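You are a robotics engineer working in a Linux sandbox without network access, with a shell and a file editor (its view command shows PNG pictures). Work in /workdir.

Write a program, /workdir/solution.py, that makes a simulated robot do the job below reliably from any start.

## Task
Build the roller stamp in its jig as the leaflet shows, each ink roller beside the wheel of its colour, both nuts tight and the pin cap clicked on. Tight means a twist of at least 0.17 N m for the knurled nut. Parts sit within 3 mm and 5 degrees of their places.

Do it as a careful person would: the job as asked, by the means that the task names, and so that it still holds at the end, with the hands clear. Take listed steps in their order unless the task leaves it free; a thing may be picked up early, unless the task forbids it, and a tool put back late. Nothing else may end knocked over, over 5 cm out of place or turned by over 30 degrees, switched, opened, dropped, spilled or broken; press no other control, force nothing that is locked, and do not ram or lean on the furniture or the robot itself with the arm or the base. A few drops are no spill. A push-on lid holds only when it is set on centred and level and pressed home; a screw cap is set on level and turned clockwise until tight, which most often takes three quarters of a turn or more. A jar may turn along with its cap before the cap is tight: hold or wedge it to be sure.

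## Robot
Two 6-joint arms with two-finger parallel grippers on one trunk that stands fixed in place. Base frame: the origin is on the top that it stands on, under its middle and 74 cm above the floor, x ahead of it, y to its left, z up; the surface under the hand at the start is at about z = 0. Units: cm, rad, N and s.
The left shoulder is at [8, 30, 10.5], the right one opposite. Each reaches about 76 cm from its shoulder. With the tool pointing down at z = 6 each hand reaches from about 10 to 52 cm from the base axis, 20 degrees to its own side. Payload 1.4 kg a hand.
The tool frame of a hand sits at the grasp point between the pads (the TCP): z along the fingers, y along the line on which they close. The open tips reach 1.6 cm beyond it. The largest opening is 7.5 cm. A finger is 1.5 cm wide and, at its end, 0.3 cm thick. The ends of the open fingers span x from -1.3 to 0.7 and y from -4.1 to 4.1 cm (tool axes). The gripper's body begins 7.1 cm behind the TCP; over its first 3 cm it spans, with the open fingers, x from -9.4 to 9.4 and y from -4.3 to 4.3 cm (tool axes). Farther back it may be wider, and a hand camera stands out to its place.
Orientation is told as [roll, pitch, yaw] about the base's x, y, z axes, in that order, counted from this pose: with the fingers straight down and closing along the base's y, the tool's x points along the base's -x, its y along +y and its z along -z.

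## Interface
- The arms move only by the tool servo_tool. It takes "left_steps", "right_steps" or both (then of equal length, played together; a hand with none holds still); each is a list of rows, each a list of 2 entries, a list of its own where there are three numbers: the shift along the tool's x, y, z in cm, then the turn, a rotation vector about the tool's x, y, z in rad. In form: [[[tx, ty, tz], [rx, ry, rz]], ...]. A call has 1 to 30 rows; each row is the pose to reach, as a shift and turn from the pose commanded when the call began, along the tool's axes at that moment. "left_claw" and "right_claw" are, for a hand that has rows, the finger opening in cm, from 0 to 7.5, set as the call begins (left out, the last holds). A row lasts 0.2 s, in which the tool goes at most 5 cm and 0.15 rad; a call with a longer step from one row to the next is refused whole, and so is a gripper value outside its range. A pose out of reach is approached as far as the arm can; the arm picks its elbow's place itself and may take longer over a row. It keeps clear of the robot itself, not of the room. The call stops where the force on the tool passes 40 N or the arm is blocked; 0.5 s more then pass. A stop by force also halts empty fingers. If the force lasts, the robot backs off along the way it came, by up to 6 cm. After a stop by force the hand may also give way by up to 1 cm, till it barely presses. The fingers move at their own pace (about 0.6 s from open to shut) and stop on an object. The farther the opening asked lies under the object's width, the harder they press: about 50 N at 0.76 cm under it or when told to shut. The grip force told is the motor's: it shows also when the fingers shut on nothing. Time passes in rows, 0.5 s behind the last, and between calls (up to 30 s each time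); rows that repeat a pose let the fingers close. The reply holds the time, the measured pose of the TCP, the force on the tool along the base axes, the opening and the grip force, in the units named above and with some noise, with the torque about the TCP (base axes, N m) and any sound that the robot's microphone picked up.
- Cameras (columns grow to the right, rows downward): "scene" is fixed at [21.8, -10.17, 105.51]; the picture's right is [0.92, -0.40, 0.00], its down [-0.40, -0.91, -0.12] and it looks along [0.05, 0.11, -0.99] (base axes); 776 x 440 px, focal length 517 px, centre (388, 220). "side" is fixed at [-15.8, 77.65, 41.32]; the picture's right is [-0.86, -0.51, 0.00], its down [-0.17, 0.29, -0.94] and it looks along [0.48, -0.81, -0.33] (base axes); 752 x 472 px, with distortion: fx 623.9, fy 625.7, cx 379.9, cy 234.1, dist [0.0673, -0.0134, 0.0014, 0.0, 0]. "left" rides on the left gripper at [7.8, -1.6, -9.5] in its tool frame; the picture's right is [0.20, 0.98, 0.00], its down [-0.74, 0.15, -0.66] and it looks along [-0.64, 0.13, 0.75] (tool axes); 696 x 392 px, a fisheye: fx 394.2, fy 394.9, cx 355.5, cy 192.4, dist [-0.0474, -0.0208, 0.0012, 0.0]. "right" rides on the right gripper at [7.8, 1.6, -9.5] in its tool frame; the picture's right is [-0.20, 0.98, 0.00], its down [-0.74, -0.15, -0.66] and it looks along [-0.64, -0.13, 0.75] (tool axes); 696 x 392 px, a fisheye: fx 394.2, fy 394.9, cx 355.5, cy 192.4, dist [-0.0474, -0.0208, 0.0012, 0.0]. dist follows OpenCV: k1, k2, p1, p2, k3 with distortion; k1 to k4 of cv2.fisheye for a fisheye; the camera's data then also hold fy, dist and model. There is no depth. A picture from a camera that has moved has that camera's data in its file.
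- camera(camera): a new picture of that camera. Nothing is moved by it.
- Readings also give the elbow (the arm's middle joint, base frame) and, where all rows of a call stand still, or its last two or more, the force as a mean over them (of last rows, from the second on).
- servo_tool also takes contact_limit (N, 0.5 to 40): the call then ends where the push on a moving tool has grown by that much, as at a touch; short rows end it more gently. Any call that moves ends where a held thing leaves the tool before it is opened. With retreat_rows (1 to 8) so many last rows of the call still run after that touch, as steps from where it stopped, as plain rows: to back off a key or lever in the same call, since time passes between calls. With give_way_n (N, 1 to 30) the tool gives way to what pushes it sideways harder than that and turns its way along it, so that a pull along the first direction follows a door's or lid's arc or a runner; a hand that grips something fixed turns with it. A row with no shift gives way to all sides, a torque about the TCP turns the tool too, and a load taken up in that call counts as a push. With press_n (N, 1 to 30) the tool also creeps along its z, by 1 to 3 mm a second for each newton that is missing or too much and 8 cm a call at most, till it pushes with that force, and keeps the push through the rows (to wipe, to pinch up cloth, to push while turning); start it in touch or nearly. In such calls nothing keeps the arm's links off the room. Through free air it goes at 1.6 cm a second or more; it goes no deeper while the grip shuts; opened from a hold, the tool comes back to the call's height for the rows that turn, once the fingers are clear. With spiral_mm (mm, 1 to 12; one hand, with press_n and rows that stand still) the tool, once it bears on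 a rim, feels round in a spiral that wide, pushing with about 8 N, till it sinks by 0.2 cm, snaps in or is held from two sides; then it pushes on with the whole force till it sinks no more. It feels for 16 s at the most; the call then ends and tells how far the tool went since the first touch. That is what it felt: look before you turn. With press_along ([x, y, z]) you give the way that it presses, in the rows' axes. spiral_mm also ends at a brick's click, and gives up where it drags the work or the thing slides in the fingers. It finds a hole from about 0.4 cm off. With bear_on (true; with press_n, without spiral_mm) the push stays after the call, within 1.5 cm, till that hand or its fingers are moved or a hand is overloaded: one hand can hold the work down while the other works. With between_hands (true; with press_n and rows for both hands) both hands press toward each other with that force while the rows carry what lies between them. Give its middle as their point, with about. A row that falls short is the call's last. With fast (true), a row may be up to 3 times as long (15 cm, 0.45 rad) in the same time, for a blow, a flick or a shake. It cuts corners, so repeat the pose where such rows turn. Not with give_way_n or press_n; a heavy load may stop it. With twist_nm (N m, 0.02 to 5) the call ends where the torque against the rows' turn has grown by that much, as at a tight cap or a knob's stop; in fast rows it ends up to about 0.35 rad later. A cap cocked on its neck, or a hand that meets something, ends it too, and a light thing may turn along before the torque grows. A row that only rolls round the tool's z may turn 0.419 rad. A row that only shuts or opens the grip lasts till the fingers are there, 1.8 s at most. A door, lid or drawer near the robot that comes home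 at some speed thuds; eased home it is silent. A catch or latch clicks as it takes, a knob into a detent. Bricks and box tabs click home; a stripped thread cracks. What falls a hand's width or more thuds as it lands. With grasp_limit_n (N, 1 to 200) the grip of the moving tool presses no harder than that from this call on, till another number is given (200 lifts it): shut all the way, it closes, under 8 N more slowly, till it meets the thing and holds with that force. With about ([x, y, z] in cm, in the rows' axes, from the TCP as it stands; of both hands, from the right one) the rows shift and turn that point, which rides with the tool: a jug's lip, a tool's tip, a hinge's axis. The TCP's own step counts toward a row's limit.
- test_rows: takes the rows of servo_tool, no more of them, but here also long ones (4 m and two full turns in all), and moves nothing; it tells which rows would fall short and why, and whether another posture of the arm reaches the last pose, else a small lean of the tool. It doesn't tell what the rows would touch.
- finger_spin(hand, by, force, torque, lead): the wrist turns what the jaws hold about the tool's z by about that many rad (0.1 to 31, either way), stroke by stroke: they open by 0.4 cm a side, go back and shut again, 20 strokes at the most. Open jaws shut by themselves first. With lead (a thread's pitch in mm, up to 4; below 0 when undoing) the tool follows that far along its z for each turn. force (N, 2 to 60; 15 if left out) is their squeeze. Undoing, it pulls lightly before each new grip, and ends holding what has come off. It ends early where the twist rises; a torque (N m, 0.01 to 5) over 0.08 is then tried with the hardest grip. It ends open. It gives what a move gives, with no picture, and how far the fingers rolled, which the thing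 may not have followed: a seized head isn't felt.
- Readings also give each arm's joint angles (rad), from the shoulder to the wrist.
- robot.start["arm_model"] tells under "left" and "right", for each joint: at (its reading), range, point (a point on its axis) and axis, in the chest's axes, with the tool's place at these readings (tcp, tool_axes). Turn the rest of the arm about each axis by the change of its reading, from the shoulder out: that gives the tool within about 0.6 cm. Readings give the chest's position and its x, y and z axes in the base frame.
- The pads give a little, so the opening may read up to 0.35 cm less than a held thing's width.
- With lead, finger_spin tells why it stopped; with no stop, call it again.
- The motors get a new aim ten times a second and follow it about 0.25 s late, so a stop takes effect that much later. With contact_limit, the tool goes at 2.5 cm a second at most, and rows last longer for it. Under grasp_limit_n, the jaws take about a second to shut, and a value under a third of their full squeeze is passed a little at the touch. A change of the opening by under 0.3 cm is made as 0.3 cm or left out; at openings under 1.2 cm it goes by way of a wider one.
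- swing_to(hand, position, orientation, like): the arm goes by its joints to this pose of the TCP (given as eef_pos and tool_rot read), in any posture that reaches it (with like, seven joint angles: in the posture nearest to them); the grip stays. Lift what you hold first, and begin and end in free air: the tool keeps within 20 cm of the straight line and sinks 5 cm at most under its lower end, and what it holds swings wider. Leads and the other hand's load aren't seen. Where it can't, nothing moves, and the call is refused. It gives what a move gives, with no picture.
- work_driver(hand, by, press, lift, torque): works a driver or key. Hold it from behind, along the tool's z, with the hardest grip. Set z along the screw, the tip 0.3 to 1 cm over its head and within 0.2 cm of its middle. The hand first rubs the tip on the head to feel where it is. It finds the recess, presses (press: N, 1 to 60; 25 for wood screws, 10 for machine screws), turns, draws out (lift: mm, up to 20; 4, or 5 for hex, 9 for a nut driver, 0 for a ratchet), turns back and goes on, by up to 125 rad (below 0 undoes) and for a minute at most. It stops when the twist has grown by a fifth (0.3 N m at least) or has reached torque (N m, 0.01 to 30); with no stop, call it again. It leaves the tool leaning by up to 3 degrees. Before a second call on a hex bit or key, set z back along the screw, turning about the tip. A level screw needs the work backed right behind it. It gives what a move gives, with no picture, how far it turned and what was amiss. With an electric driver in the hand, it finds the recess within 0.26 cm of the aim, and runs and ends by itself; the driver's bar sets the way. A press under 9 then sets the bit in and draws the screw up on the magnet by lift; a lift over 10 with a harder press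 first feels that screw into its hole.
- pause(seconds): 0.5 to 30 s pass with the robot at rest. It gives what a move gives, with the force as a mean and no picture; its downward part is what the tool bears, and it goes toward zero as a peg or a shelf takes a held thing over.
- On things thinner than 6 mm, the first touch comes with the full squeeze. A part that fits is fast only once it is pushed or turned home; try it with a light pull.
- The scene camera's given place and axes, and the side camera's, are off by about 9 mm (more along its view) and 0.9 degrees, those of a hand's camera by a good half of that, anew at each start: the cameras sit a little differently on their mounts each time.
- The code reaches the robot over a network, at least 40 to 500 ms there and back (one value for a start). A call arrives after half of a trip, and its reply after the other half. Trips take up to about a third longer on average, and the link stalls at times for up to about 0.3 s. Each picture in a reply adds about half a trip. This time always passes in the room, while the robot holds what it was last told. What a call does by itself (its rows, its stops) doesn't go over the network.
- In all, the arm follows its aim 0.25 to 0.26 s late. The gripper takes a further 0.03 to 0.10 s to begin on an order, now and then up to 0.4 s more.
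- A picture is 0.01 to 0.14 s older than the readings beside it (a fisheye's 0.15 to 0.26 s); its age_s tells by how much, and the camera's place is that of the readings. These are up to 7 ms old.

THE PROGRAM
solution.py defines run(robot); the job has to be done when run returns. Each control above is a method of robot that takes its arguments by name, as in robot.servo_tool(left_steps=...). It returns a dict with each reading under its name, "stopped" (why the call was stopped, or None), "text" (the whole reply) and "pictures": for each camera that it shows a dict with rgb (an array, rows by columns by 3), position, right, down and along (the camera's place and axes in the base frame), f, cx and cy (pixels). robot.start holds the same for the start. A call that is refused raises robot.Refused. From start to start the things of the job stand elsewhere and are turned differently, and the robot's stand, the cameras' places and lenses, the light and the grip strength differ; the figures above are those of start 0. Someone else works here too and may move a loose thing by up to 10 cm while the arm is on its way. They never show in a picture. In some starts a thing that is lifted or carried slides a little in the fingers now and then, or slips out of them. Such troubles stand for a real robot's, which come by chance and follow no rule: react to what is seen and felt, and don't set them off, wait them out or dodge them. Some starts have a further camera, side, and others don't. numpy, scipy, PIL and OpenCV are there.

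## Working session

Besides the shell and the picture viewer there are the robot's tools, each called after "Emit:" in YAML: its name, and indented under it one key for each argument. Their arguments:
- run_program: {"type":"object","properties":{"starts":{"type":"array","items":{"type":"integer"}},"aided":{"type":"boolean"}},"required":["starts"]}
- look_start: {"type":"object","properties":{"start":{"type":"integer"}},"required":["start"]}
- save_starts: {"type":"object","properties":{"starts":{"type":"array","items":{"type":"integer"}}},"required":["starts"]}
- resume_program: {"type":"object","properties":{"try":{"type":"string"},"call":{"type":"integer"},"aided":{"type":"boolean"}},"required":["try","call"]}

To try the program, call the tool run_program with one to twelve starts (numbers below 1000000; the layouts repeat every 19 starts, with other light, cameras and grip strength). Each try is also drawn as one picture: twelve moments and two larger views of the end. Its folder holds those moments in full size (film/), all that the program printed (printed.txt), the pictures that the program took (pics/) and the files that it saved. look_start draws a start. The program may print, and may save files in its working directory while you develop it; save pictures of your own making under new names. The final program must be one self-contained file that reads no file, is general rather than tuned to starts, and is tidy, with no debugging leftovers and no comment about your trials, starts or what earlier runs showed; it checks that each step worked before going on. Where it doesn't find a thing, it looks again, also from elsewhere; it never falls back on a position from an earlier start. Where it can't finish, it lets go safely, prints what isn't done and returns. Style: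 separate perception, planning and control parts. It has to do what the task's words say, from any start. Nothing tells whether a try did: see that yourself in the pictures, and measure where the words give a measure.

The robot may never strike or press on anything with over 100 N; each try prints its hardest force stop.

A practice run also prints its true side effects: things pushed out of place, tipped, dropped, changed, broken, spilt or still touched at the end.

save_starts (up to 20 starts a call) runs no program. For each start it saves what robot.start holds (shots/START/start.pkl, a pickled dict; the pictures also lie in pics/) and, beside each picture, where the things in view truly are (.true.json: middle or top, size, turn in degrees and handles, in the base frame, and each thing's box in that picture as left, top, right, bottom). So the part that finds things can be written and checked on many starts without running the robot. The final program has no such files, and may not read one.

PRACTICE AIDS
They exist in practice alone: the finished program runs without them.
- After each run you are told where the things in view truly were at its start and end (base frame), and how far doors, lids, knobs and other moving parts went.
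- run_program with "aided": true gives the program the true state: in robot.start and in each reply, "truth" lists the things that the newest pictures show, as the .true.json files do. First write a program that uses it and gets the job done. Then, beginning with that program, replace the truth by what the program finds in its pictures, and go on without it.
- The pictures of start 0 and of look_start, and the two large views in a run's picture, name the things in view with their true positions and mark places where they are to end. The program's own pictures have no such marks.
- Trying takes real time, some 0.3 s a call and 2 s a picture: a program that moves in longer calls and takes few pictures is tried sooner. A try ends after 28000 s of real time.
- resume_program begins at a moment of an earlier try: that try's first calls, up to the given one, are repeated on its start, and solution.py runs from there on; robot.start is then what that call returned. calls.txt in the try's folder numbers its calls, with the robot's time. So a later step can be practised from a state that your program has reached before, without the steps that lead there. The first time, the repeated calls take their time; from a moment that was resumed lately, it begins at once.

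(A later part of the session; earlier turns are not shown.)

View /tmp/a.png

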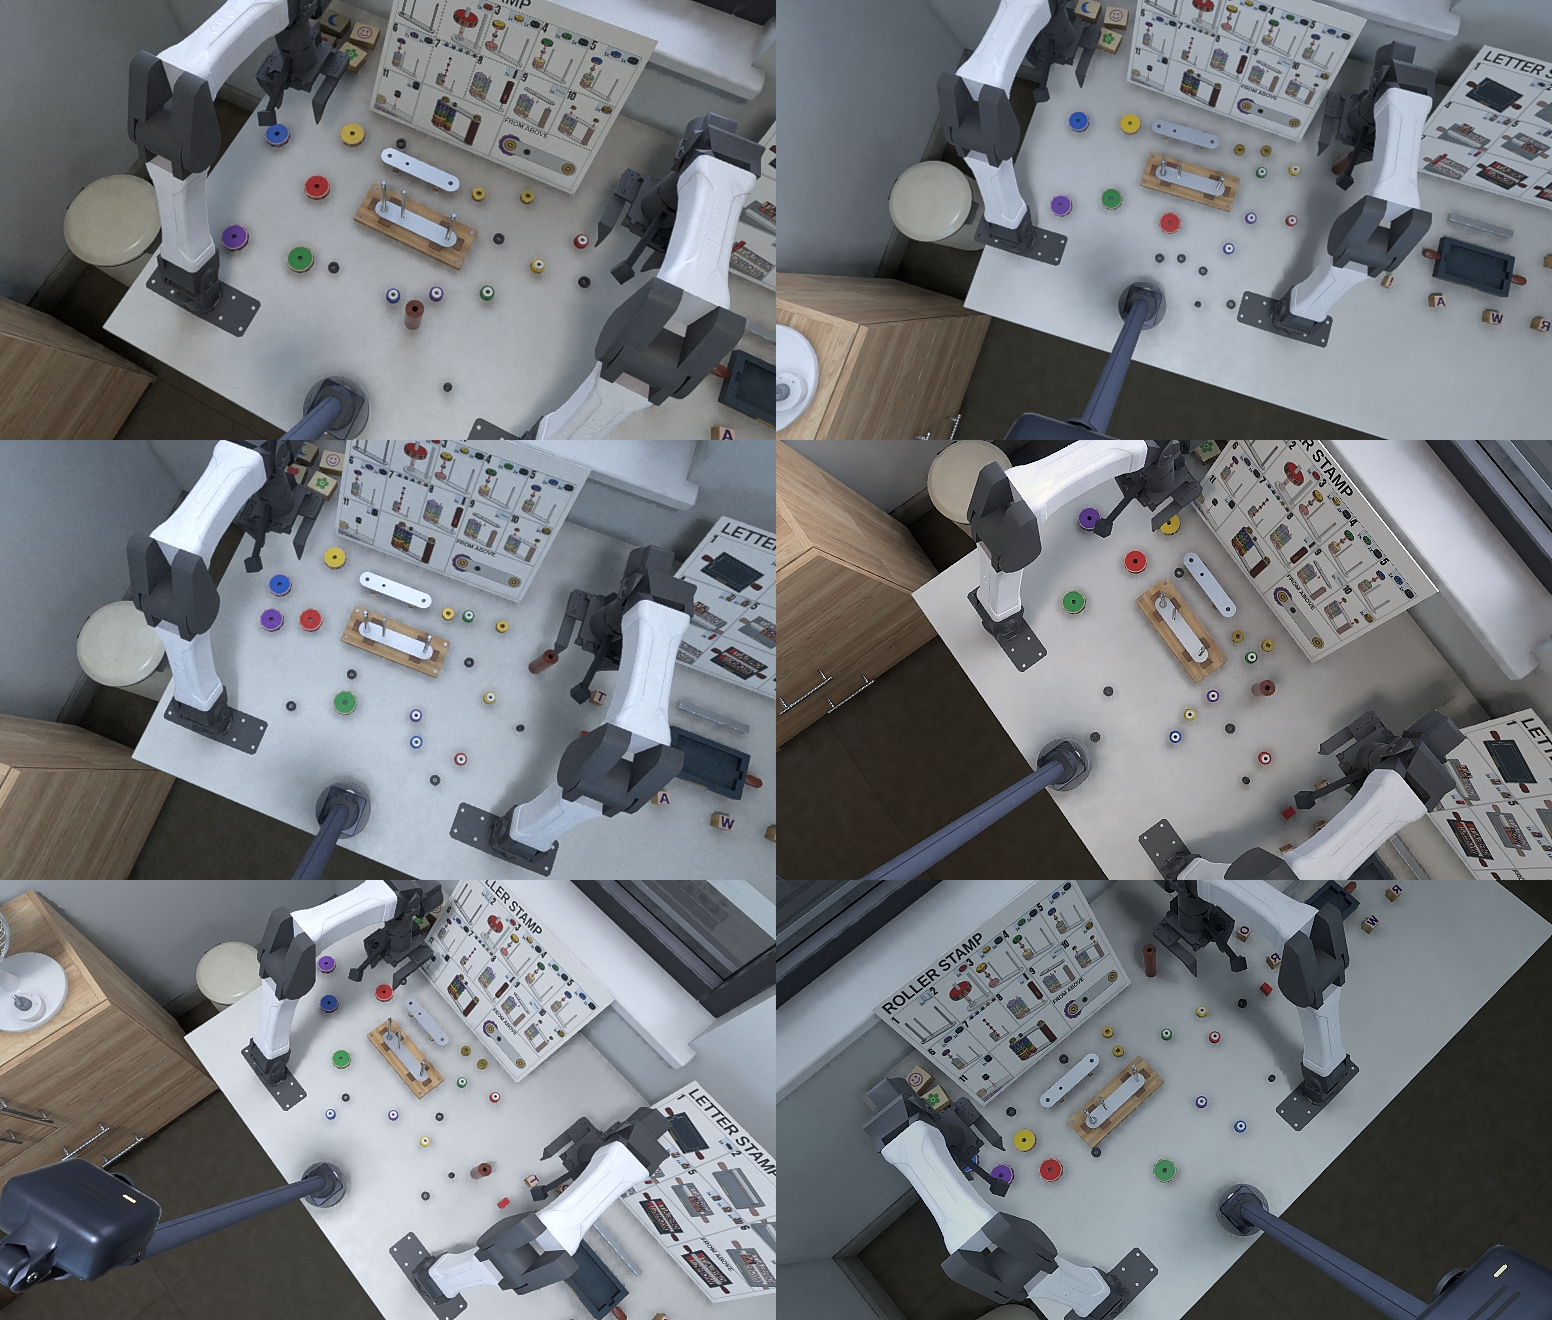

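View /tmp/b.png

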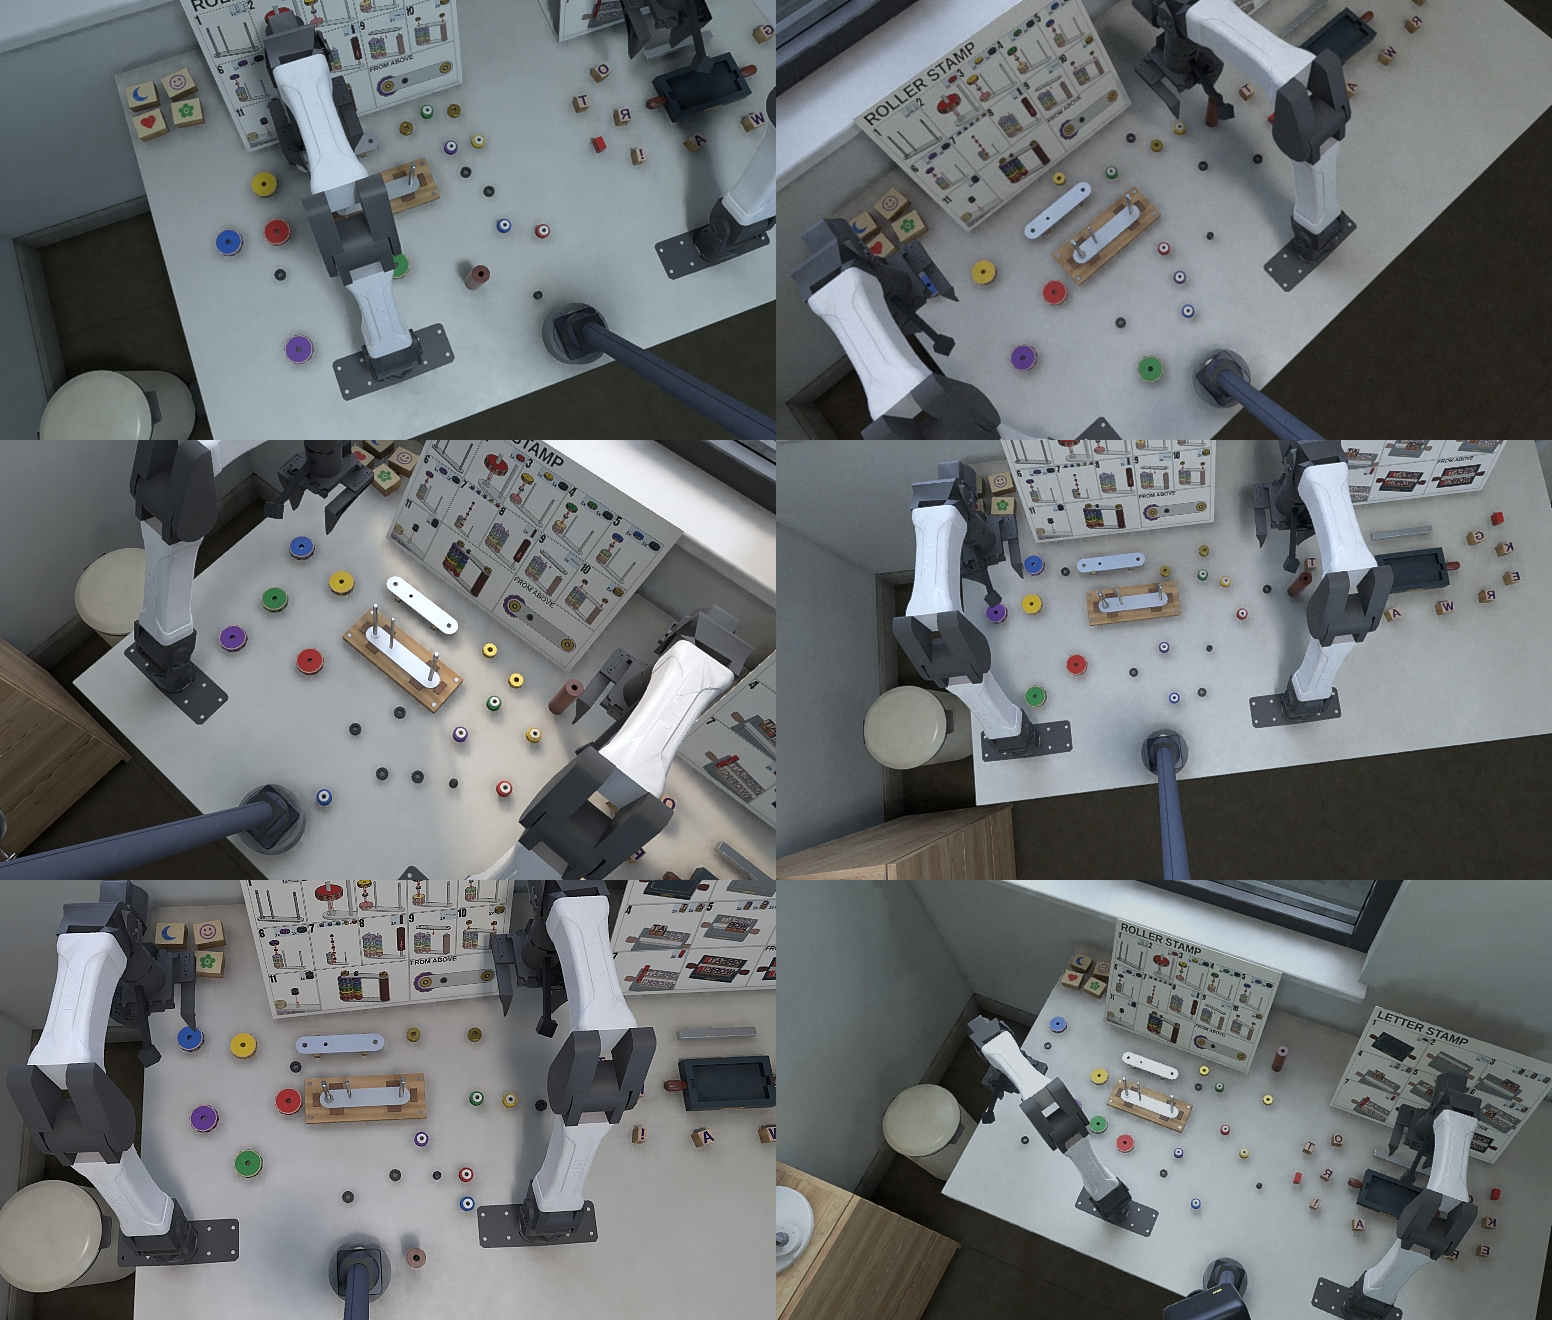

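Emit:
look_start:
  start: 15

```text
clock: 0.0
left_eef_pos: [39.9, 29.23, 11.57]
left_tool_rot: [-0.017, -0.002, 0.009]
left_force: [0.4, -0.9, 0.4]
left_torque: [0.0, -0.03, 0.03]
left_width: 7.5
left_grip_force: 0.0
left_joint angles: [0.012, 0.433, 0.0, 1.333, 1.374, 1.553, 0.019]
left_elbow: [19.1, 29.8, 34.5]
right_eef_pos: [39.91, -29.31, 12.27]
right_tool_rot: [0.016, 0.009, -0.011]
right_force: [0.0, 0.0, 0.2]
right_torque: [0.02, 0.0, 0.0]
right_width: 7.5
right_grip_force: 0.1
right_joint angles: [0.009, 0.445, 0.0, 1.29, 1.415, 1.553, 0.019]
right_elbow: [19.39, -29.92, 34.29]
chest position: [-0.0, -0.01, 10.51]
chest axes: [[1.0, 0.0, 0.0], [0.0, 1.0, 0.0], [0.0, 0.0, 1.0]]
pictures: runs/002_start15/pics/000_scene.png, runs/002_start15/pics/000_right.png, runs/002_start15/pics/000_left.png, runs/002_start15/pics/000_side.png
```

View /workdir/runs/002_start15/pics/000_side.png

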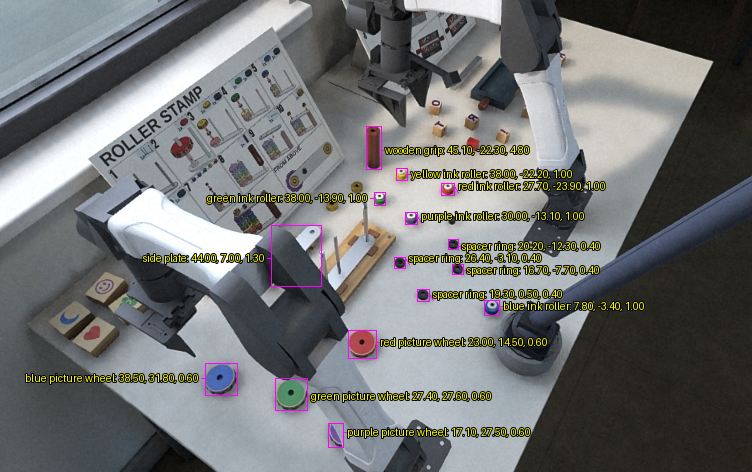

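```bash
cd /workdir; ls runs/*; python3 - <<'E'
import pickle, cv2, numpy as np, json, glob
ims=[pickle.load(open(f'shots/{i}/start.pkl','rb'))['pictures']['side']['rgb'][:,:,::-1] for i in (4,15,17,18,13,2)]
cv2.imwrite('/tmp/a.png',np.vstack([np.hstack(ims[i:i+2]) for i in (0,2,4)]))
E
```

```text
pics
```

View /tmp/a.png

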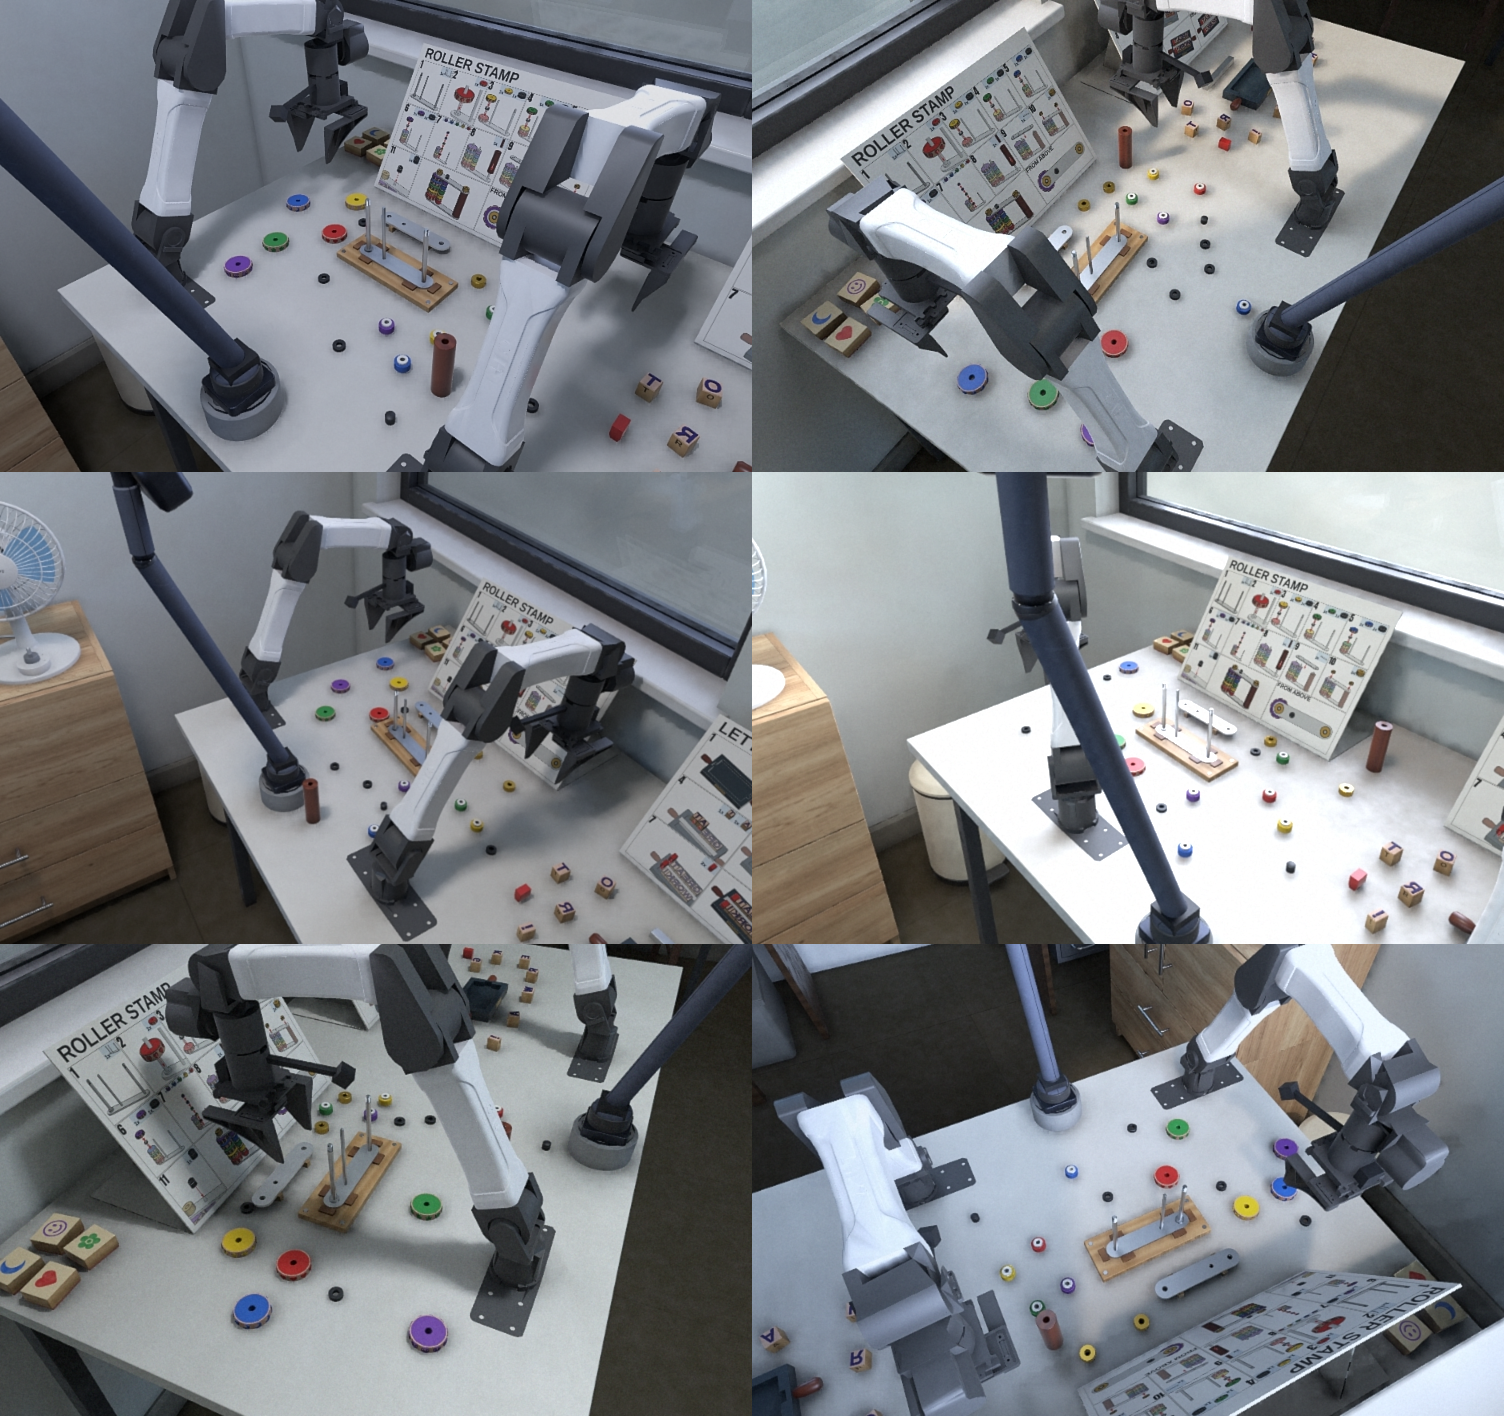

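```bash
mkdir -p /workdir/dev && cd /workdir && cat > dev/base.py <<'E'
import pickle, time
import numpy as np, cv2
from scipy.spatial.transform import Rotation as Rot
R0=np.diag([-1.,1.,-1.])
def rpy2R(r): return Rot.from_euler('xyz',r).as_matrix()@R0
def R2rpy(R): return Rot.from_matrix(R@R0).as_euler('xyz')
LOG=[]
def rec(tag,r,**k):
    d={a:b for a,b in r.items() if a!='pictures'}
    d['pictures']={c:{a:(cv2.imencode('.png',b[:,:,::-1])[1] if a=='rgb' else b) for a,b in p.items()} for c,p in (r.get('pictures') or {}).items()}
    d['tag']=tag; d.update(k); LOG.append(d); return r
def dump(): pickle.dump(LOG,open('log.pkl','wb'))
class Arm:
    def __init__(s,robot,side):
        s.r=robot; s.side=side; s.last=robot.start
        s.p=np.array(robot.start[side+'_eef_pos']); s.R=rpy2R(robot.start[side+'_tool_rot'])
    def swing(s,p,rpy):
        s.last=rec('swing',s.r.swing_to(hand=s.side,position=[float(x) for x in p],orientation=[float(x) for x in rpy]),cmd=(np.array(p),rpy2R(rpy)),side=s.side)
        s.p=np.array(p,float); s.R=rpy2R(rpy); return s.last
    def move(s,p,R=None,step=3.0,rstep=0.12,hold=0,claw=None,**kw):
        R=s.R if R is None else R
        d=s.R.T@(np.array(p,float)-s.p); w=Rot.from_matrix(s.R.T@R).as_rotvec()
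        n=int(max(1,np.ceil(np.linalg.norm(d)/step),np.ceil(np.linalg.norm(w)/rstep)))
        rows=[[(d*i/n).tolist(),(w*i/n).tolist()] for i in range(1,n+1)]; rows+=[rows[-1]]*hold
        a={s.side+'_steps':rows}
        if claw is not None: a[s.side+'_claw']=claw
        s.p=np.array(p,float); s.R=R
        s.last=rec('move',s.r.servo_tool(**a,**kw),cmd=(s.p.copy(),R.copy()),side=s.side); return s.last
    def pic(s,cam=None): return rec('pic',s.r.camera(camera=cam or s.side),cmd=(s.p.copy(),s.R.copy()),side=s.side)
E
cat > dev/e1.py <<'E'
def run(robot):
    L=Arm(robot,'left'); Rr=Arm(robot,'right')
    rec('start',robot.start)
    t=time.time()
    r=L.move(L.p+[0,0,8]); print(r['text'],list(r.keys()),r['pictures'].keys(),time.time()-t)
    r=L.swing([34,15,22],[0,0,0]); print(r['text'],time.time()-t)
    r=L.pic(); print(r['text'],list(r.keys()),time.time()-t)
    r=robot.test_rows(left_steps=[[[0,0,-30],[0,0,0]],[[0,-60,0],[0,0,0]]]); print(r)
    for p,rpy in [([42,14,26],[0,-0.5,0]),([42,2,26],[0,-0.5,0]),([42,14,19],[0,-0.3,0]),([42,2,19],[0,-0.3,0]),([34,13,18],[0,0,0]),([34,7,18],[0,0,0]),([34,1,18],[0,0,0]),([34,7,18],[0,0,-0.8]),([30,7,16],[0,0,0]),([38,-6,14],[0,0,0])]:
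        r=L.move(p,rpy2R(rpy),hold=2); print(p,rpy,r['left_eef_pos'],r['left_tool_rot'],r['left_force'],r['clock'],r['stopped'],time.time()-t)
        r=L.pic()
    dump()
E
cat dev/base.py dev/e1.py > solution.py
```

```text
(no output)
```

Emit:
run_program:
  starts: [15]
  aided: true

```text
start 15: the program crashed; ended at 2 s after 2 calls; force stops 0; side effects: none; picture: runs/003_start15/film.png
truly, at the start (base frame, cm): red picture wheel middle [23.0, 14.5, 0.6], turned -114.0 degrees; red ink roller middle [27.7, -23.9, 1.0], turned -59.0 degrees; yellow picture wheel middle [38.0, 21.1, 0.6], turned -112.0 degrees; spacer ring middle [20.2, -12.3, 0.4], turned -88.0 degrees; yellow ink roller middle [38.0, -22.2, 1.0], turned -4.0 degrees; green picture wheel middle [27.4, 27.6, 0.6], turned -3.0 degrees; spacer ring middle [16.7, -7.7, 0.4], turned -169.0 degrees; green ink roller middle [38.0, -13.9, 1.0], turned 85.0 degrees; blue picture wheel middle [38.5, 31.8, 0.6], turned -8.0 degrees; spacer ring middle [19.3, 0.5, 0.4], turned 107.0 degrees; blue ink roller middle [7.8, -3.4, 1.0], turned 110.0 degrees; purple picture wheel middle [17.1, 27.5, 0.6], turned 99.0 degrees; spacer ring middle [26.4, -3.1, 0.4], turned -86.0 degrees; purple ink roller middle [30.0, -13.1, 1.0], turned -163.0 degrees; wooden grip middle [45.1, -22.3, 4.8], turned 8.0 degrees; side plate middle [44.0, 7.0, 1.3], turned -90.0 degrees
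truly, at the end (base frame, cm): red picture wheel middle [23.0, 14.5, 0.6], turned -114.0 degrees; red ink roller middle [27.7, -23.9, 1.0], turned -59.0 degrees; yellow picture wheel middle [38.0, 21.1, 0.6], turned -112.0 degrees; spacer ring middle [20.2, -12.3, 0.4], turned -88.0 degrees; yellow ink roller middle [38.0, -22.2, 1.0], turned -4.0 degrees; green picture wheel middle [27.4, 27.6, 0.6], turned -3.0 degrees; spacer ring middle [16.7, -7.7, 0.4], turned -169.0 degrees; green ink roller middle [38.0, -13.9, 1.0], turned 85.0 degrees; blue picture wheel middle [38.5, 31.8, 0.6], turned -8.0 degrees; spacer ring middle [19.3, 0.5, 0.4], turned 107.0 degrees; blue ink roller middle [7.8, -3.4, 1.0], turned 110.0 degrees; purple picture wheel middle [17.1, 27.5, 0.6], turned 99.0 degrees; spacer ring middle [26.4, -3.1, 0.4], turned -86.0 degrees; purple ink roller middle [30.0, -13.1, 1.0], turned -163.0 degrees; wooden grip middle [45.1, -22.3, 4.8], turned 8.0 degrees; side plate middle [44.0, 7.0, 1.3], turned -90.0 degrees
clock: 1.1
left_eef_pos: [40.18, 29.19, 15.6]
left_tool_rot: [-0.017, -0.037, 0.007]
left_force: [-5.5, 0.9, -3.3]
left_torque: [0.01, -0.07, 0.01]
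left_width: 7.5
left_grip_force: 0.1
left_joint angles: [0.012, 0.433, 0.0, 1.166, 1.506, 1.553, 0.019]
left_elbow: [19.1, 29.8, 34.5]
left hand out of reach, approached as far as the arm can: row 2 (row 2: joint 4 at its end (1 is at the shoulder); short by 1.5 cm and 0.0 rad)
right_eef_pos: [39.92, -29.27, 12.26]
right_tool_rot: [0.017, 0.009, -0.009]
right_force: [0.0, 0.4, 0.1]
right_torque: [0.04, 0.04, 0.03]
right_width: 7.5
right_grip_force: 0.0
right_joint angles: [0.01, 0.445, 0.0, 1.29, 1.415, 1.553, 0.019]
right_elbow: [19.39, -29.92, 34.29]
left joints allow a turn about the tool's z of: [2.094, -2.094]
chest position: [-0.0, -0.01, 10.51]
chest axes: [[1.0, 0.0, 0.0], [0.0, 1.0, 0.0], [0.0, 0.0, 1.0]] ['stopped', 'text', 'clock', 'left_eef_pos', 'left_tool_rot', 'left_force', 'left_torque', 'left_width', 'left_grip_force', 'left_joint angles', 'left_elbow', 'left hand out of reach, approached as far as the arm can', 'right_eef_pos', 'right_tool_rot', 'right_force', 'right_torque', 'right_width', 'right_grip_force', 'right_joint angles', 'right_elbow', "left joints allow a turn about the tool's z of", 'chest position', 'chest axes', 'truth', 'pictures'] dict_keys([]) 0.8616993427276611
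Traceback (most recent call last):
  File "solution.py", line 35, in run
    r=L.swing([34,15,22],[0,0,0]); print(r['text'],time.time()-t)
  File "solution.py", line 18, in swing
    s.last=rec('swing',s.r.swing_to(hand=s.side,position=[float(x) for x in p],orientation=[float(x) for x in rpy]),cmd=(np.array(p),rpy2R(rpy)),side=s.side)
                       ~~~~~~~~~~~~^^^^^^^^^^^^^^^^^^^^^^^^^^^^^^^^^^^^^^^^^^^^^^^^^^^^^^^^^^^^^^^^^^^^^^^^^^^^^^^^
Refused: it found no way there; nothing moved
```

```bash
cd /workdir && ls -R runs/003_start15 | head -30; cat runs/003_start15/calls.txt; cat > dev/kin.py <<'E'
import numpy as np
from scipy.spatial.transform import Rotation as Rot
R0=np.diag([-1.,1.,-1.])
def rpy2R(r): return Rot.from_euler('xyz',r).as_matrix()@R0
def R2rpy(R): return Rot.from_matrix(R@R0).as_euler('xyz')
IDX=[0,1,3,4,5,6]
def rod(a,t):
    K=np.array([[0,-a[2],a[1]],[a[2],0,-a[0]],[-a[1],a[0],0]]); return np.eye(3)+np.sin(t)*K+(1-np.cos(t))*K@K
class Kin:
    def __init__(s,start,side):
        m=start['arm_model'][side]; c=np.array([0,0,10.5])
        s.q0=np.array(m['at'])[IDX]; s.lim=np.array(m['range'])[IDX]
        s.pt=np.array(m['point'])[IDX]+c; s.ax=np.array(m['axis'])[IDX]; s.ax/=np.linalg.norm(s.ax,axis=1)[:,None]
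        s.tcp=np.array(m['tcp'])+c; s.Rt=Rot.from_matrix(np.array(m['tool_axes']).T).as_matrix()
    def chain(s,q):
        R=np.eye(3); t=np.zeros(3); P=[];A=[]
        for i in range(6):
            P.append(R@s.pt[i]+t); A.append(R@s.ax[i])
            Ri=rod(s.ax[i],q[i]-s.q0[i]); t=R@(s.pt[i]-Ri@s.pt[i])+t; R=R@Ri
        return R@s.tcp+t,R@s.Rt,np.array(P),np.array(A)
    def fk(s,q): return s.chain(q)[:2]
    def ik(s,p,R,q=None,it=40):
        q=(s.q0 if q is None else q).copy()
        for _ in range(it):
            pp,RR,P,A=s.chain(q)
            e=np.r_[p-pp,20*Rot.from_matrix(R@RR.T).as_rotvec()]
            if np.abs(e).max()<1e-3: break
            J=np.vstack([np.cross(A,pp-P).T,20*A.T])
            d=np.linalg.solve(J.T@J+0.3*np.eye(6),J.T@e); d*=min(1,0.5/np.abs(d).max())
            q=q+d
        return q,np.abs(e).max(),min((q-s.lim[:,0]).min(),(s.lim[:,1]-q).min())
E
python3 - <<'E'
import sys,pickle; sys.path.insert(0,'dev')
from kin import *
np.set_printoptions(precision=3,suppress=True,linewidth=200)
s=pickle.load(open('shots/15/start.pkl','rb'))
for side in ('left','right'):
    K=Kin(s,side)
    p,R,P,A=K.chain(np.array([0,0,np.pi/2,np.pi/2,np.pi/2,0])); print(p,R,P,A,sep='\n')
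K=Kin(s,'left')
print('margin for pitch tilt, radial distance r (from joint 0), height z')
for pitch in (0,-0.15,-0.3,-0.5,-0.8,-1.2,-1.57):
    print('pitch',pitch)
    for z in (1,6,11,13,15,18,22,26):
        print(z,' '.join('%6.2f'%(lambda r:(r[2] if r[1]<0.01 else -9))(K.ik(np.array([6+r,30,z]),rpy2R([0,pitch,0]))) for r in (8,12,16,20,25,30,35,40,45,50,55,60,65)))
E
```

```text
runs/003_start15:
calls.txt
film
film.png
pics
printed.txt
solution.py

runs/003_start15/film:
00_0s.png
01_0s.png
02_0s.png
03_0s.png
04_0s.png
05_0s.png
06_2s.png
07_2s.png
08_2s.png
09_2s.png
10_2s.png
11_2s.png

runs/003_start15/pics:
000_left.json
000_left.png
000_right.json
000_right.png
000_scene.json
000_scene.png
000_side.json
1 1.1 s servo_tool
[28.102 30.005 18.872]
[[-1. -0.  0.]
 [-0.  1.  0.]
 [-0.  0. -1.]]
[[ 6.    30.     6.41 ]
 [ 8.    29.993 10.5  ]
 [ 7.996 30.    36.908]
 [32.499 30.001 42.907]
 [36.444 30.006 35.509]
 [32.497 30.002 31.977]]
[[ 0.  0. -1.]
 [-0.  1.  0.]
 [-0.  1.  0.]
 [-0.  1. -0.]
 [ 1.  0.  0.]
 [-0. -0.  1.]]
[ 28.098 -30.     18.878]
[[-1. -0.  0.]
 [-0.  1.  0.]
 [-0.  0. -1.]]
[[  6.    -30.      6.41 ]
 [  8.    -29.999  10.5  ]
 [  7.995 -29.997  36.904]
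 [ 32.496 -29.994  42.901]
 [ 36.45  -30.     35.505]
 [ 32.502 -30.001  31.97 ]]
[[ 0.  0.  1.]
 [-0.  1.  0.]
 [-0.  1.  0.]
 [-0.  1. -0.]
 [-1. -0. -0.]
 [ 0.  0. -1.]]
margin for pitch tilt, radial distance r (from joint 0), height z
pitch 0
1   0.38   0.49   0.61   0.70   0.67   0.62   0.53   0.41   0.20  -9.00  -9.00  -9.00  -9.00
6   0.30   0.39   0.45   0.48   0.47   0.43   0.35   0.23  -0.06  -9.00  -9.00  -9.00  -9.00
11   0.10   0.19   0.24   0.27   0.28   0.24   0.16   0.01  -9.00  -9.00  -9.00  -9.00  -9.00
13   0.03   0.11   0.16   0.19   0.20   0.16   0.08  -0.10  -9.00  -9.00  -9.00  -9.00  -9.00
15  -0.04   0.03   0.09   0.12   0.12   0.08  -0.01  -0.24  -9.00  -9.00  -9.00  -9.00  -9.00
18  -0.15  -0.08  -0.03  -0.00  -0.01  -0.05  -0.16  -9.00  -9.00  -9.00  -9.00  -9.00  -9.00
22  -0.29  -0.23  -0.18  -0.17  -0.18  -0.24  -0.51  -9.00  -9.00  -9.00  -9.00  -9.00  -9.00
26  -0.43  -0.38  -0.35  -0.34  -0.38  -0.53  -9.00  -9.00  -9.00  -9.00  -9.00  -9.00  -9.00
pitch -0.15
1   0.32   0.40   0.51   0.64   0.82   0.80   0.74   0.64   0.50   0.22  -9.00  -9.00  -9.00
6   0.31   0.44   0.53   0.59   0.61   0.60   0.55   0.46   0.31  -9.00  -9.00  -9.00  -9.00
11   0.14   0.25   0.33   0.38   0.41   0.40   0.36   0.26   0.07  -9.00  -9.00  -9.00  -9.00
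13   0.07   0.17   0.25   0.30   0.33   0.33   0.28   0.18  -0.09  -9.00  -9.00  -9.00  -9.00
15   0.00   0.10   0.18   0.23   0.25   0.24   0.19   0.08  -9.00  -9.00  -9.00  -9.00  -9.00
18  -0.09  -0.00   0.06   0.11   0.13   0.12   0.06  -0.09  -9.00  -9.00  -9.00  -9.00  -9.00
22  -0.22  -0.14  -0.09  -0.05  -0.03  -0.06  -0.15  -9.00  -9.00  -9.00  -9.00  -9.00  -9.00
26  -0.36  -0.29  -0.24  -0.22  -0.22  -0.28  -9.00  -9.00  -9.00  -9.00  -9.00  -9.00  -9.00
pitch -0.3
1   0.26   0.32   0.40   0.51   0.68   0.87   0.94   0.87   0.76   0.60  -9.00  -9.00  -9.00
6   0.32   0.48   0.58   0.68   0.76   0.77   0.75   0.69   0.58   0.41  -9.00  -9.00  -9.00
11   0.17   0.30   0.41   0.49   0.55   0.57   0.55   0.49   0.38   0.09  -9.00  -9.00  -9.00
13   0.11   0.23   0.34   0.41   0.47   0.49   0.47   0.41   0.29  -9.00  -9.00  -9.00  -9.00
15   0.05   0.17   0.26   0.34   0.39   0.41   0.39   0.33   0.19  -9.00  -9.00  -9.00  -9.00
18  -0.03   0.07   0.16   0.22   0.28   0.29   0.27   0.19  -0.03  -9.00  -9.00  -9.00  -9.00
22  -0.15  -0.06   0.02   0.07   0.12   0.12   0.08  -0.04  -9.00  -9.00  -9.00  -9.00  -9.00
26  -0.28  -0.20  -0.13  -0.08  -0.05  -0.07  -0.15  -9.00  -9.00  -9.00  -9.00  -9.00  -9.00
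pitch -0.5
1   0.20   0.22   0.26   0.35   0.49   0.66   0.86   1.07   1.10   0.99   0.83  -9.00  -9.00
6   0.30   0.42   0.46   0.53   0.65   0.80   0.98   0.99   0.92   0.82   0.64  -9.00  -9.00
11   0.20   0.37   0.51   0.63   0.74   0.80   0.81   0.79   0.73   0.62   0.36  -9.00  -9.00
13   0.16   0.31   0.45   0.56   0.66   0.71   0.73   0.71   0.65   0.53  -9.00  -9.00  -9.00
15   0.11   0.26   0.38   0.49   0.58   0.64   0.65   0.63   0.57   0.44  -9.00  -9.00  -9.00
18   0.04   0.17   0.29   0.38   0.47   0.52   0.53   0.51   0.44   0.25  -9.00  -9.00  -9.00
22  -0.06   0.06   0.16   0.24   0.32   0.36   0.37   0.33   0.22  -9.00  -9.00  -9.00  -9.00
26  -0.17  -0.06   0.02   0.10   0.16   0.19   0.19   0.12  -9.00  -9.00  -9.00  -9.00  -9.00
pitch -0.8
1  -0.36  -0.10   0.08   0.10   0.21   0.35   0.53   0.73   0.94   1.18   1.41   1.22   0.72
6  -0.12   0.08   0.28   0.30   0.37   0.50   0.65   0.84   1.04   1.28   1.27   1.11   0.47
11   0.07   0.23   0.42   0.50   0.56   0.67   0.81   0.98   1.18   1.18   1.09   0.92  -9.00
13   0.14   0.28   0.45   0.58   0.64   0.74   0.88   1.04   1.15   1.11   1.01   0.82  -9.00
15   0.20   0.34   0.49   0.66   0.72   0.82   0.95   1.08   1.07   1.03   0.93   0.68  -9.00
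18   0.16   0.32   0.48   0.61   0.76   0.87   0.93   0.96   0.96   0.91   0.80  -9.00  -9.00
22   0.10   0.24   0.38   0.50   0.62   0.72   0.78   0.81   0.79   0.73   0.59  -9.00  -9.00
26   0.02   0.15   0.27   0.38   0.49   0.57   0.62   0.64   0.62   0.53  -9.00  -9.00  -9.00
pitch -1.2
1  -1.01  -0.99  -0.85  -0.38  -0.18  -0.02   0.17   0.36   0.57   0.74   0.85   0.97   1.12
6  -0.69  -0.60  -0.40  -0.06   0.00   0.10   0.25   0.43   0.63   0.84   1.02   1.12   1.25
11  -0.42  -0.31  -0.14   0.11   0.20   0.27   0.39   0.54   0.72   0.93   1.15   1.29   1.29
13  -0.33  -0.22  -0.06   0.16   0.28   0.34   0.45   0.60   0.77   0.97   1.20   1.36   1.24
15  -0.24  -0.13   0.02   0.21   0.36   0.41   0.52   0.66   0.83   1.02   1.25   1.43   1.18
18  -0.12  -0.02   0.12   0.29   0.49   0.53   0.63   0.75   0.92   1.11   1.33   1.42   1.08
22   0.04   0.13   0.24   0.39   0.59   0.70   0.78   0.90   1.05   1.24   1.45   1.27   0.88
26   0.18   0.26   0.36   0.48   0.66   0.85   0.95   1.07   1.21   1.33   1.29   1.08   0.56
pitch -1.57
1  -1.45  -1.58  -1.75  -0.63  -0.52  -1.24  -0.70  -0.41  -0.20  -0.03   0.13   0.28   0.44
6  -1.19  -1.26  -1.30  -1.31  -9.00  -0.52  -0.24  -0.09   0.04   0.16   0.28   0.42   0.56
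11  -0.91  -0.90  -0.83  -0.62  -0.14  -0.09   0.07   0.25   0.31   0.38   0.47   0.57   0.70
13  -0.80  -0.77  -0.67  -0.45  -0.06  -0.02   0.11   0.28   0.42   0.47   0.54   0.64   0.76
15  -0.69  -0.64  -0.53  -0.31   0.02   0.05   0.17   0.32   0.51   0.56   0.62   0.71   0.82
18  -0.54  -0.48  -0.36  -0.16   0.14   0.16   0.26   0.40   0.57   0.69   0.74   0.81   0.91
22  -0.35  -0.28  -0.17   0.00   0.28   0.32   0.39   0.52   0.67   0.85   0.90   0.96   1.05
26  -0.19  -0.11  -0.01   0.14   0.36   0.48   0.55   0.65   0.80   0.97   1.05   1.10   1.20
```

```bash
cd /workdir && cat > dev/e1.py <<'E'
def run(robot):
    L=Arm(robot,'left'); Rr=Arm(robot,'right'); K=Kin(robot.start,'left')
    rec('start',robot.start)
    t=time.time()
    r=L.swing([36,25,20],[0,-0.5,0]); print(r['text'],time.time()-t)
    r=L.pic(); print(r['text'],list(r.keys()),time.time()-t)
    r=robot.test_rows(left_steps=[[[0,0,-30],[0,0,0]],[[0,-60,0],[0,0,0]]]); print(r)
    for p,rpy in [([46,18,24],[0,-0.7,-0.2]),([46,10,24],[0,-0.7,-0.3]),([46,0,24],[0,-0.7,-0.4]),([45,0,18],[0,-0.6,-0.4]),([45,10,18],[0,-0.6,-0.3]),([45,18,18],[0,-0.6,-0.2]),
                  ([34,18,18],[0,-0.3,-0.4]),([34,13,16],[0,-0.2,-0.5]),([34,7,16],[0,-0.2,-0.6]),([34,1,16],[0,-0.2,-0.7]),([30,7,15],[0,0,-0.7]),([28,7,15],[0,0,0]),([28,7,15],[0,0,-1.57]),([28,15,15],[0,0,-1.57])]:
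        q,e,m=K.ik(np.array(p,float),rpy2R(rpy))
        print(p,rpy,q.round(2),e,m)
        if e>0.01 or m<0.02: continue
        r=L.move(p,rpy2R(rpy),hold=2); print('   ',r['left_eef_pos'],r['left_tool_rot'],r['left_force'],r['clock'],r['stopped'],time.time()-t)
        r=L.pic()
    dump()
E
cat dev/kin.py dev/base.py dev/e1.py > solution.py
```

```text
(no output)
```

Emit:
run_program:
  starts: [15]
  aided: true

```text
start 15: the program ran to its end; ended at 37 s after 31 calls; force stops 0; side effects: none; picture: runs/004_start15/film.png
truly, at the start (base frame, cm): red picture wheel middle [23.0, 14.5, 0.6], turned -114.0 degrees; red ink roller middle [27.7, -23.9, 1.0], turned -59.0 degrees; yellow picture wheel middle [38.0, 21.1, 0.6], turned -112.0 degrees; spacer ring middle [20.2, -12.3, 0.4], turned -88.0 degrees; yellow ink roller middle [38.0, -22.2, 1.0], turned -4.0 degrees; green picture wheel middle [27.4, 27.6, 0.6], turned -3.0 degrees; spacer ring middle [16.7, -7.7, 0.4], turned -169.0 degrees; green ink roller middle [38.0, -13.9, 1.0], turned 85.0 degrees; blue picture wheel middle [38.5, 31.8, 0.6], turned -8.0 degrees; spacer ring middle [19.3, 0.5, 0.4], turned 107.0 degrees; blue ink roller middle [7.8, -3.4, 1.0], turned 110.0 degrees; purple picture wheel middle [17.1, 27.5, 0.6], turned 99.0 degrees; spacer ring middle [26.4, -3.1, 0.4], turned -86.0 degrees; purple ink roller middle [30.0, -13.1, 1.0], turned -163.0 degrees; wooden grip middle [45.1, -22.3, 4.8], turned 8.0 degrees; side plate middle [44.0, 7.0, 1.3], turned -90.0 degrees
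truly, at the end (base frame, cm): red picture wheel middle [23.0, 14.5, 0.6], turned -114.0 degrees; red ink roller middle [27.7, -23.9, 1.0], turned -59.0 degrees; yellow picture wheel middle [38.0, 21.1, 0.6], turned -112.0 degrees; spacer ring middle [20.2, -12.3, 0.4], turned -88.0 degrees; yellow ink roller middle [38.0, -22.2, 1.0], turned -4.0 degrees; green picture wheel middle [27.4, 27.6, 0.6], turned -3.0 degrees; spacer ring middle [16.7, -7.7, 0.4], turned -169.0 degrees; green ink roller middle [38.0, -13.9, 1.0], turned 85.0 degrees; blue picture wheel middle [38.5, 31.8, 0.6], turned -8.0 degrees; spacer ring middle [19.3, 0.5, 0.4], turned 107.0 degrees; blue ink roller middle [7.8, -3.4, 1.0], turned 110.0 degrees; purple picture wheel middle [17.1, 27.5, 0.6], turned 99.0 degrees; spacer ring middle [26.4, -3.1, 0.4], turned -86.0 degrees; purple ink roller middle [30.0, -13.1, 1.0], turned -163.0 degrees; wooden grip middle [45.1, -22.3, 4.8], turned 8.0 degrees; side plate middle [44.0, 7.0, 1.3], turned -90.0 degrees
656391062874e-05 0.5135894289064105
    [45.78, 10.22, 24.29] [-0.009, -0.714, -0.308] [-6.6, 3.5, -6.2] 6.6 None 7.180964469909668
[46, 0, 24] [0, -0.7, -0.4] [0.68 0.58 0.7  1.18 1.75 0.22] 0.0001383087665088808 0.3563670388048845
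    [45.96, 0.01, 24.49] [-0.007, -0.717, -0.412] [-6.9, 6.3, -7.4] 9.0 None 10.2600417137146
[45, 0, 18] [0, -0.6, -0.4] [0.69 0.53 0.99 1.04 1.73 0.24] 0.0006163580948950198 0.4981740337804541
    [45.21, 0.34, 17.13] [0.028, -0.574, -0.423] [6.1, -4.8, 4.5] 11.2 None 12.662662267684937
[45, 10, 18] [0, -0.6, -0.3] [0.5  0.28 1.36 0.92 1.68 0.17] 8.497601914131595e-06 0.6180190752321886
    [45.09, 9.93, 17.19] [0.016, -0.569, -0.293] [5.8, -4.9, 4.2] 13.6 None 15.359987258911133
[45, 18, 18] [0, -0.6, -0.2] [0.31 0.15 1.51 0.88 1.64 0.09] 0.00047310133512468155 0.6537479929340441
    [45.15, 17.94, 17.27] [0.01, -0.564, -0.189] [6.8, -2.9, 3.9] 15.9 None 18.059425592422485
[34, 18, 18] [0, -0.3, -0.4] [0.41 0.03 1.56 1.25 1.57 0.  ] 5.0191519600870195e-06 0.29054604354884517
    [35.16, 18.01, 17.85] [0.009, -0.309, -0.374] [6.0, -0.9, 2.1] 18.3 None 20.674419164657593
[34, 13, 16] [0, -0.2, -0.5] [0.54 0.21 1.44 1.29 1.58 0.04] 1.8855185606906934e-05 0.24239633647693792
    [34.15, 13.32, 15.88] [0.007, -0.209, -0.504] [-4.8, 3.7, -4.1] 20.3 None 23.216972827911377
[34, 7, 16] [0, -0.2, -0.6] [0.69 0.35 1.26 1.34 1.59 0.08] 0.00016148868456866694 0.19951364564632112
    [34.02, 7.08, 16.13] [-0.004, -0.216, -0.613] [-4.7, 4.5, -4.4] 22.3 None 25.774781227111816
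[34, 1, 16] [0, -0.2, -0.7] [0.8  0.55 0.97 1.43 1.59 0.1 ] 3.8149221155912766e-05 0.10757562617248095
    [34.03, 1.15, 16.28] [-0.007, -0.222, -0.711] [-5.6, 6.6, -4.9] 24.4 None 28.0117928981781
[30, 7, 15] [0, 0, -0.7] [0.76 0.42 1.21 1.51 1.57 0.06] 0.00055988483151026 0.02832549506987303
    [30.55, 6.39, 14.37] [0.009, -0.002, -0.693] [4.2, -4.8, 1.6] 26.6 None 30.586745262145996
[28, 7, 15] [0, 0, 0] [0.72 0.31 1.37 1.46 1.57 0.72] 0.00026942731300039213 0.07098126165669183
    [27.85, 6.96, 14.54] [0.028, 0.019, -0.024] [5.0, -5.4, 2.8] 29.4 None 33.71654200553894
[28, 7, 15] [0, 0, -1.57] [ 0.89  0.31  1.36  1.47  1.57 -0.68] 0.0009189401763585181 0.06931324842514419
    [28.26, 7.14, 14.86] [-0.007, 0.021, -1.546] [4.3, -4.1, 2.5] 33.8 None 37.52880620956421
[28, 15, 15] [0, 0, -1.57] [ 0.72  0.08  1.64  1.42  1.57 -0.85] 0.0001269950847309076 0.11696807090321415
    [27.89, 14.97, 14.85] [-0.012, 0.024, -1.56] [2.9, -5.3, 3.4] 36.0 None 40.21714210510254
```

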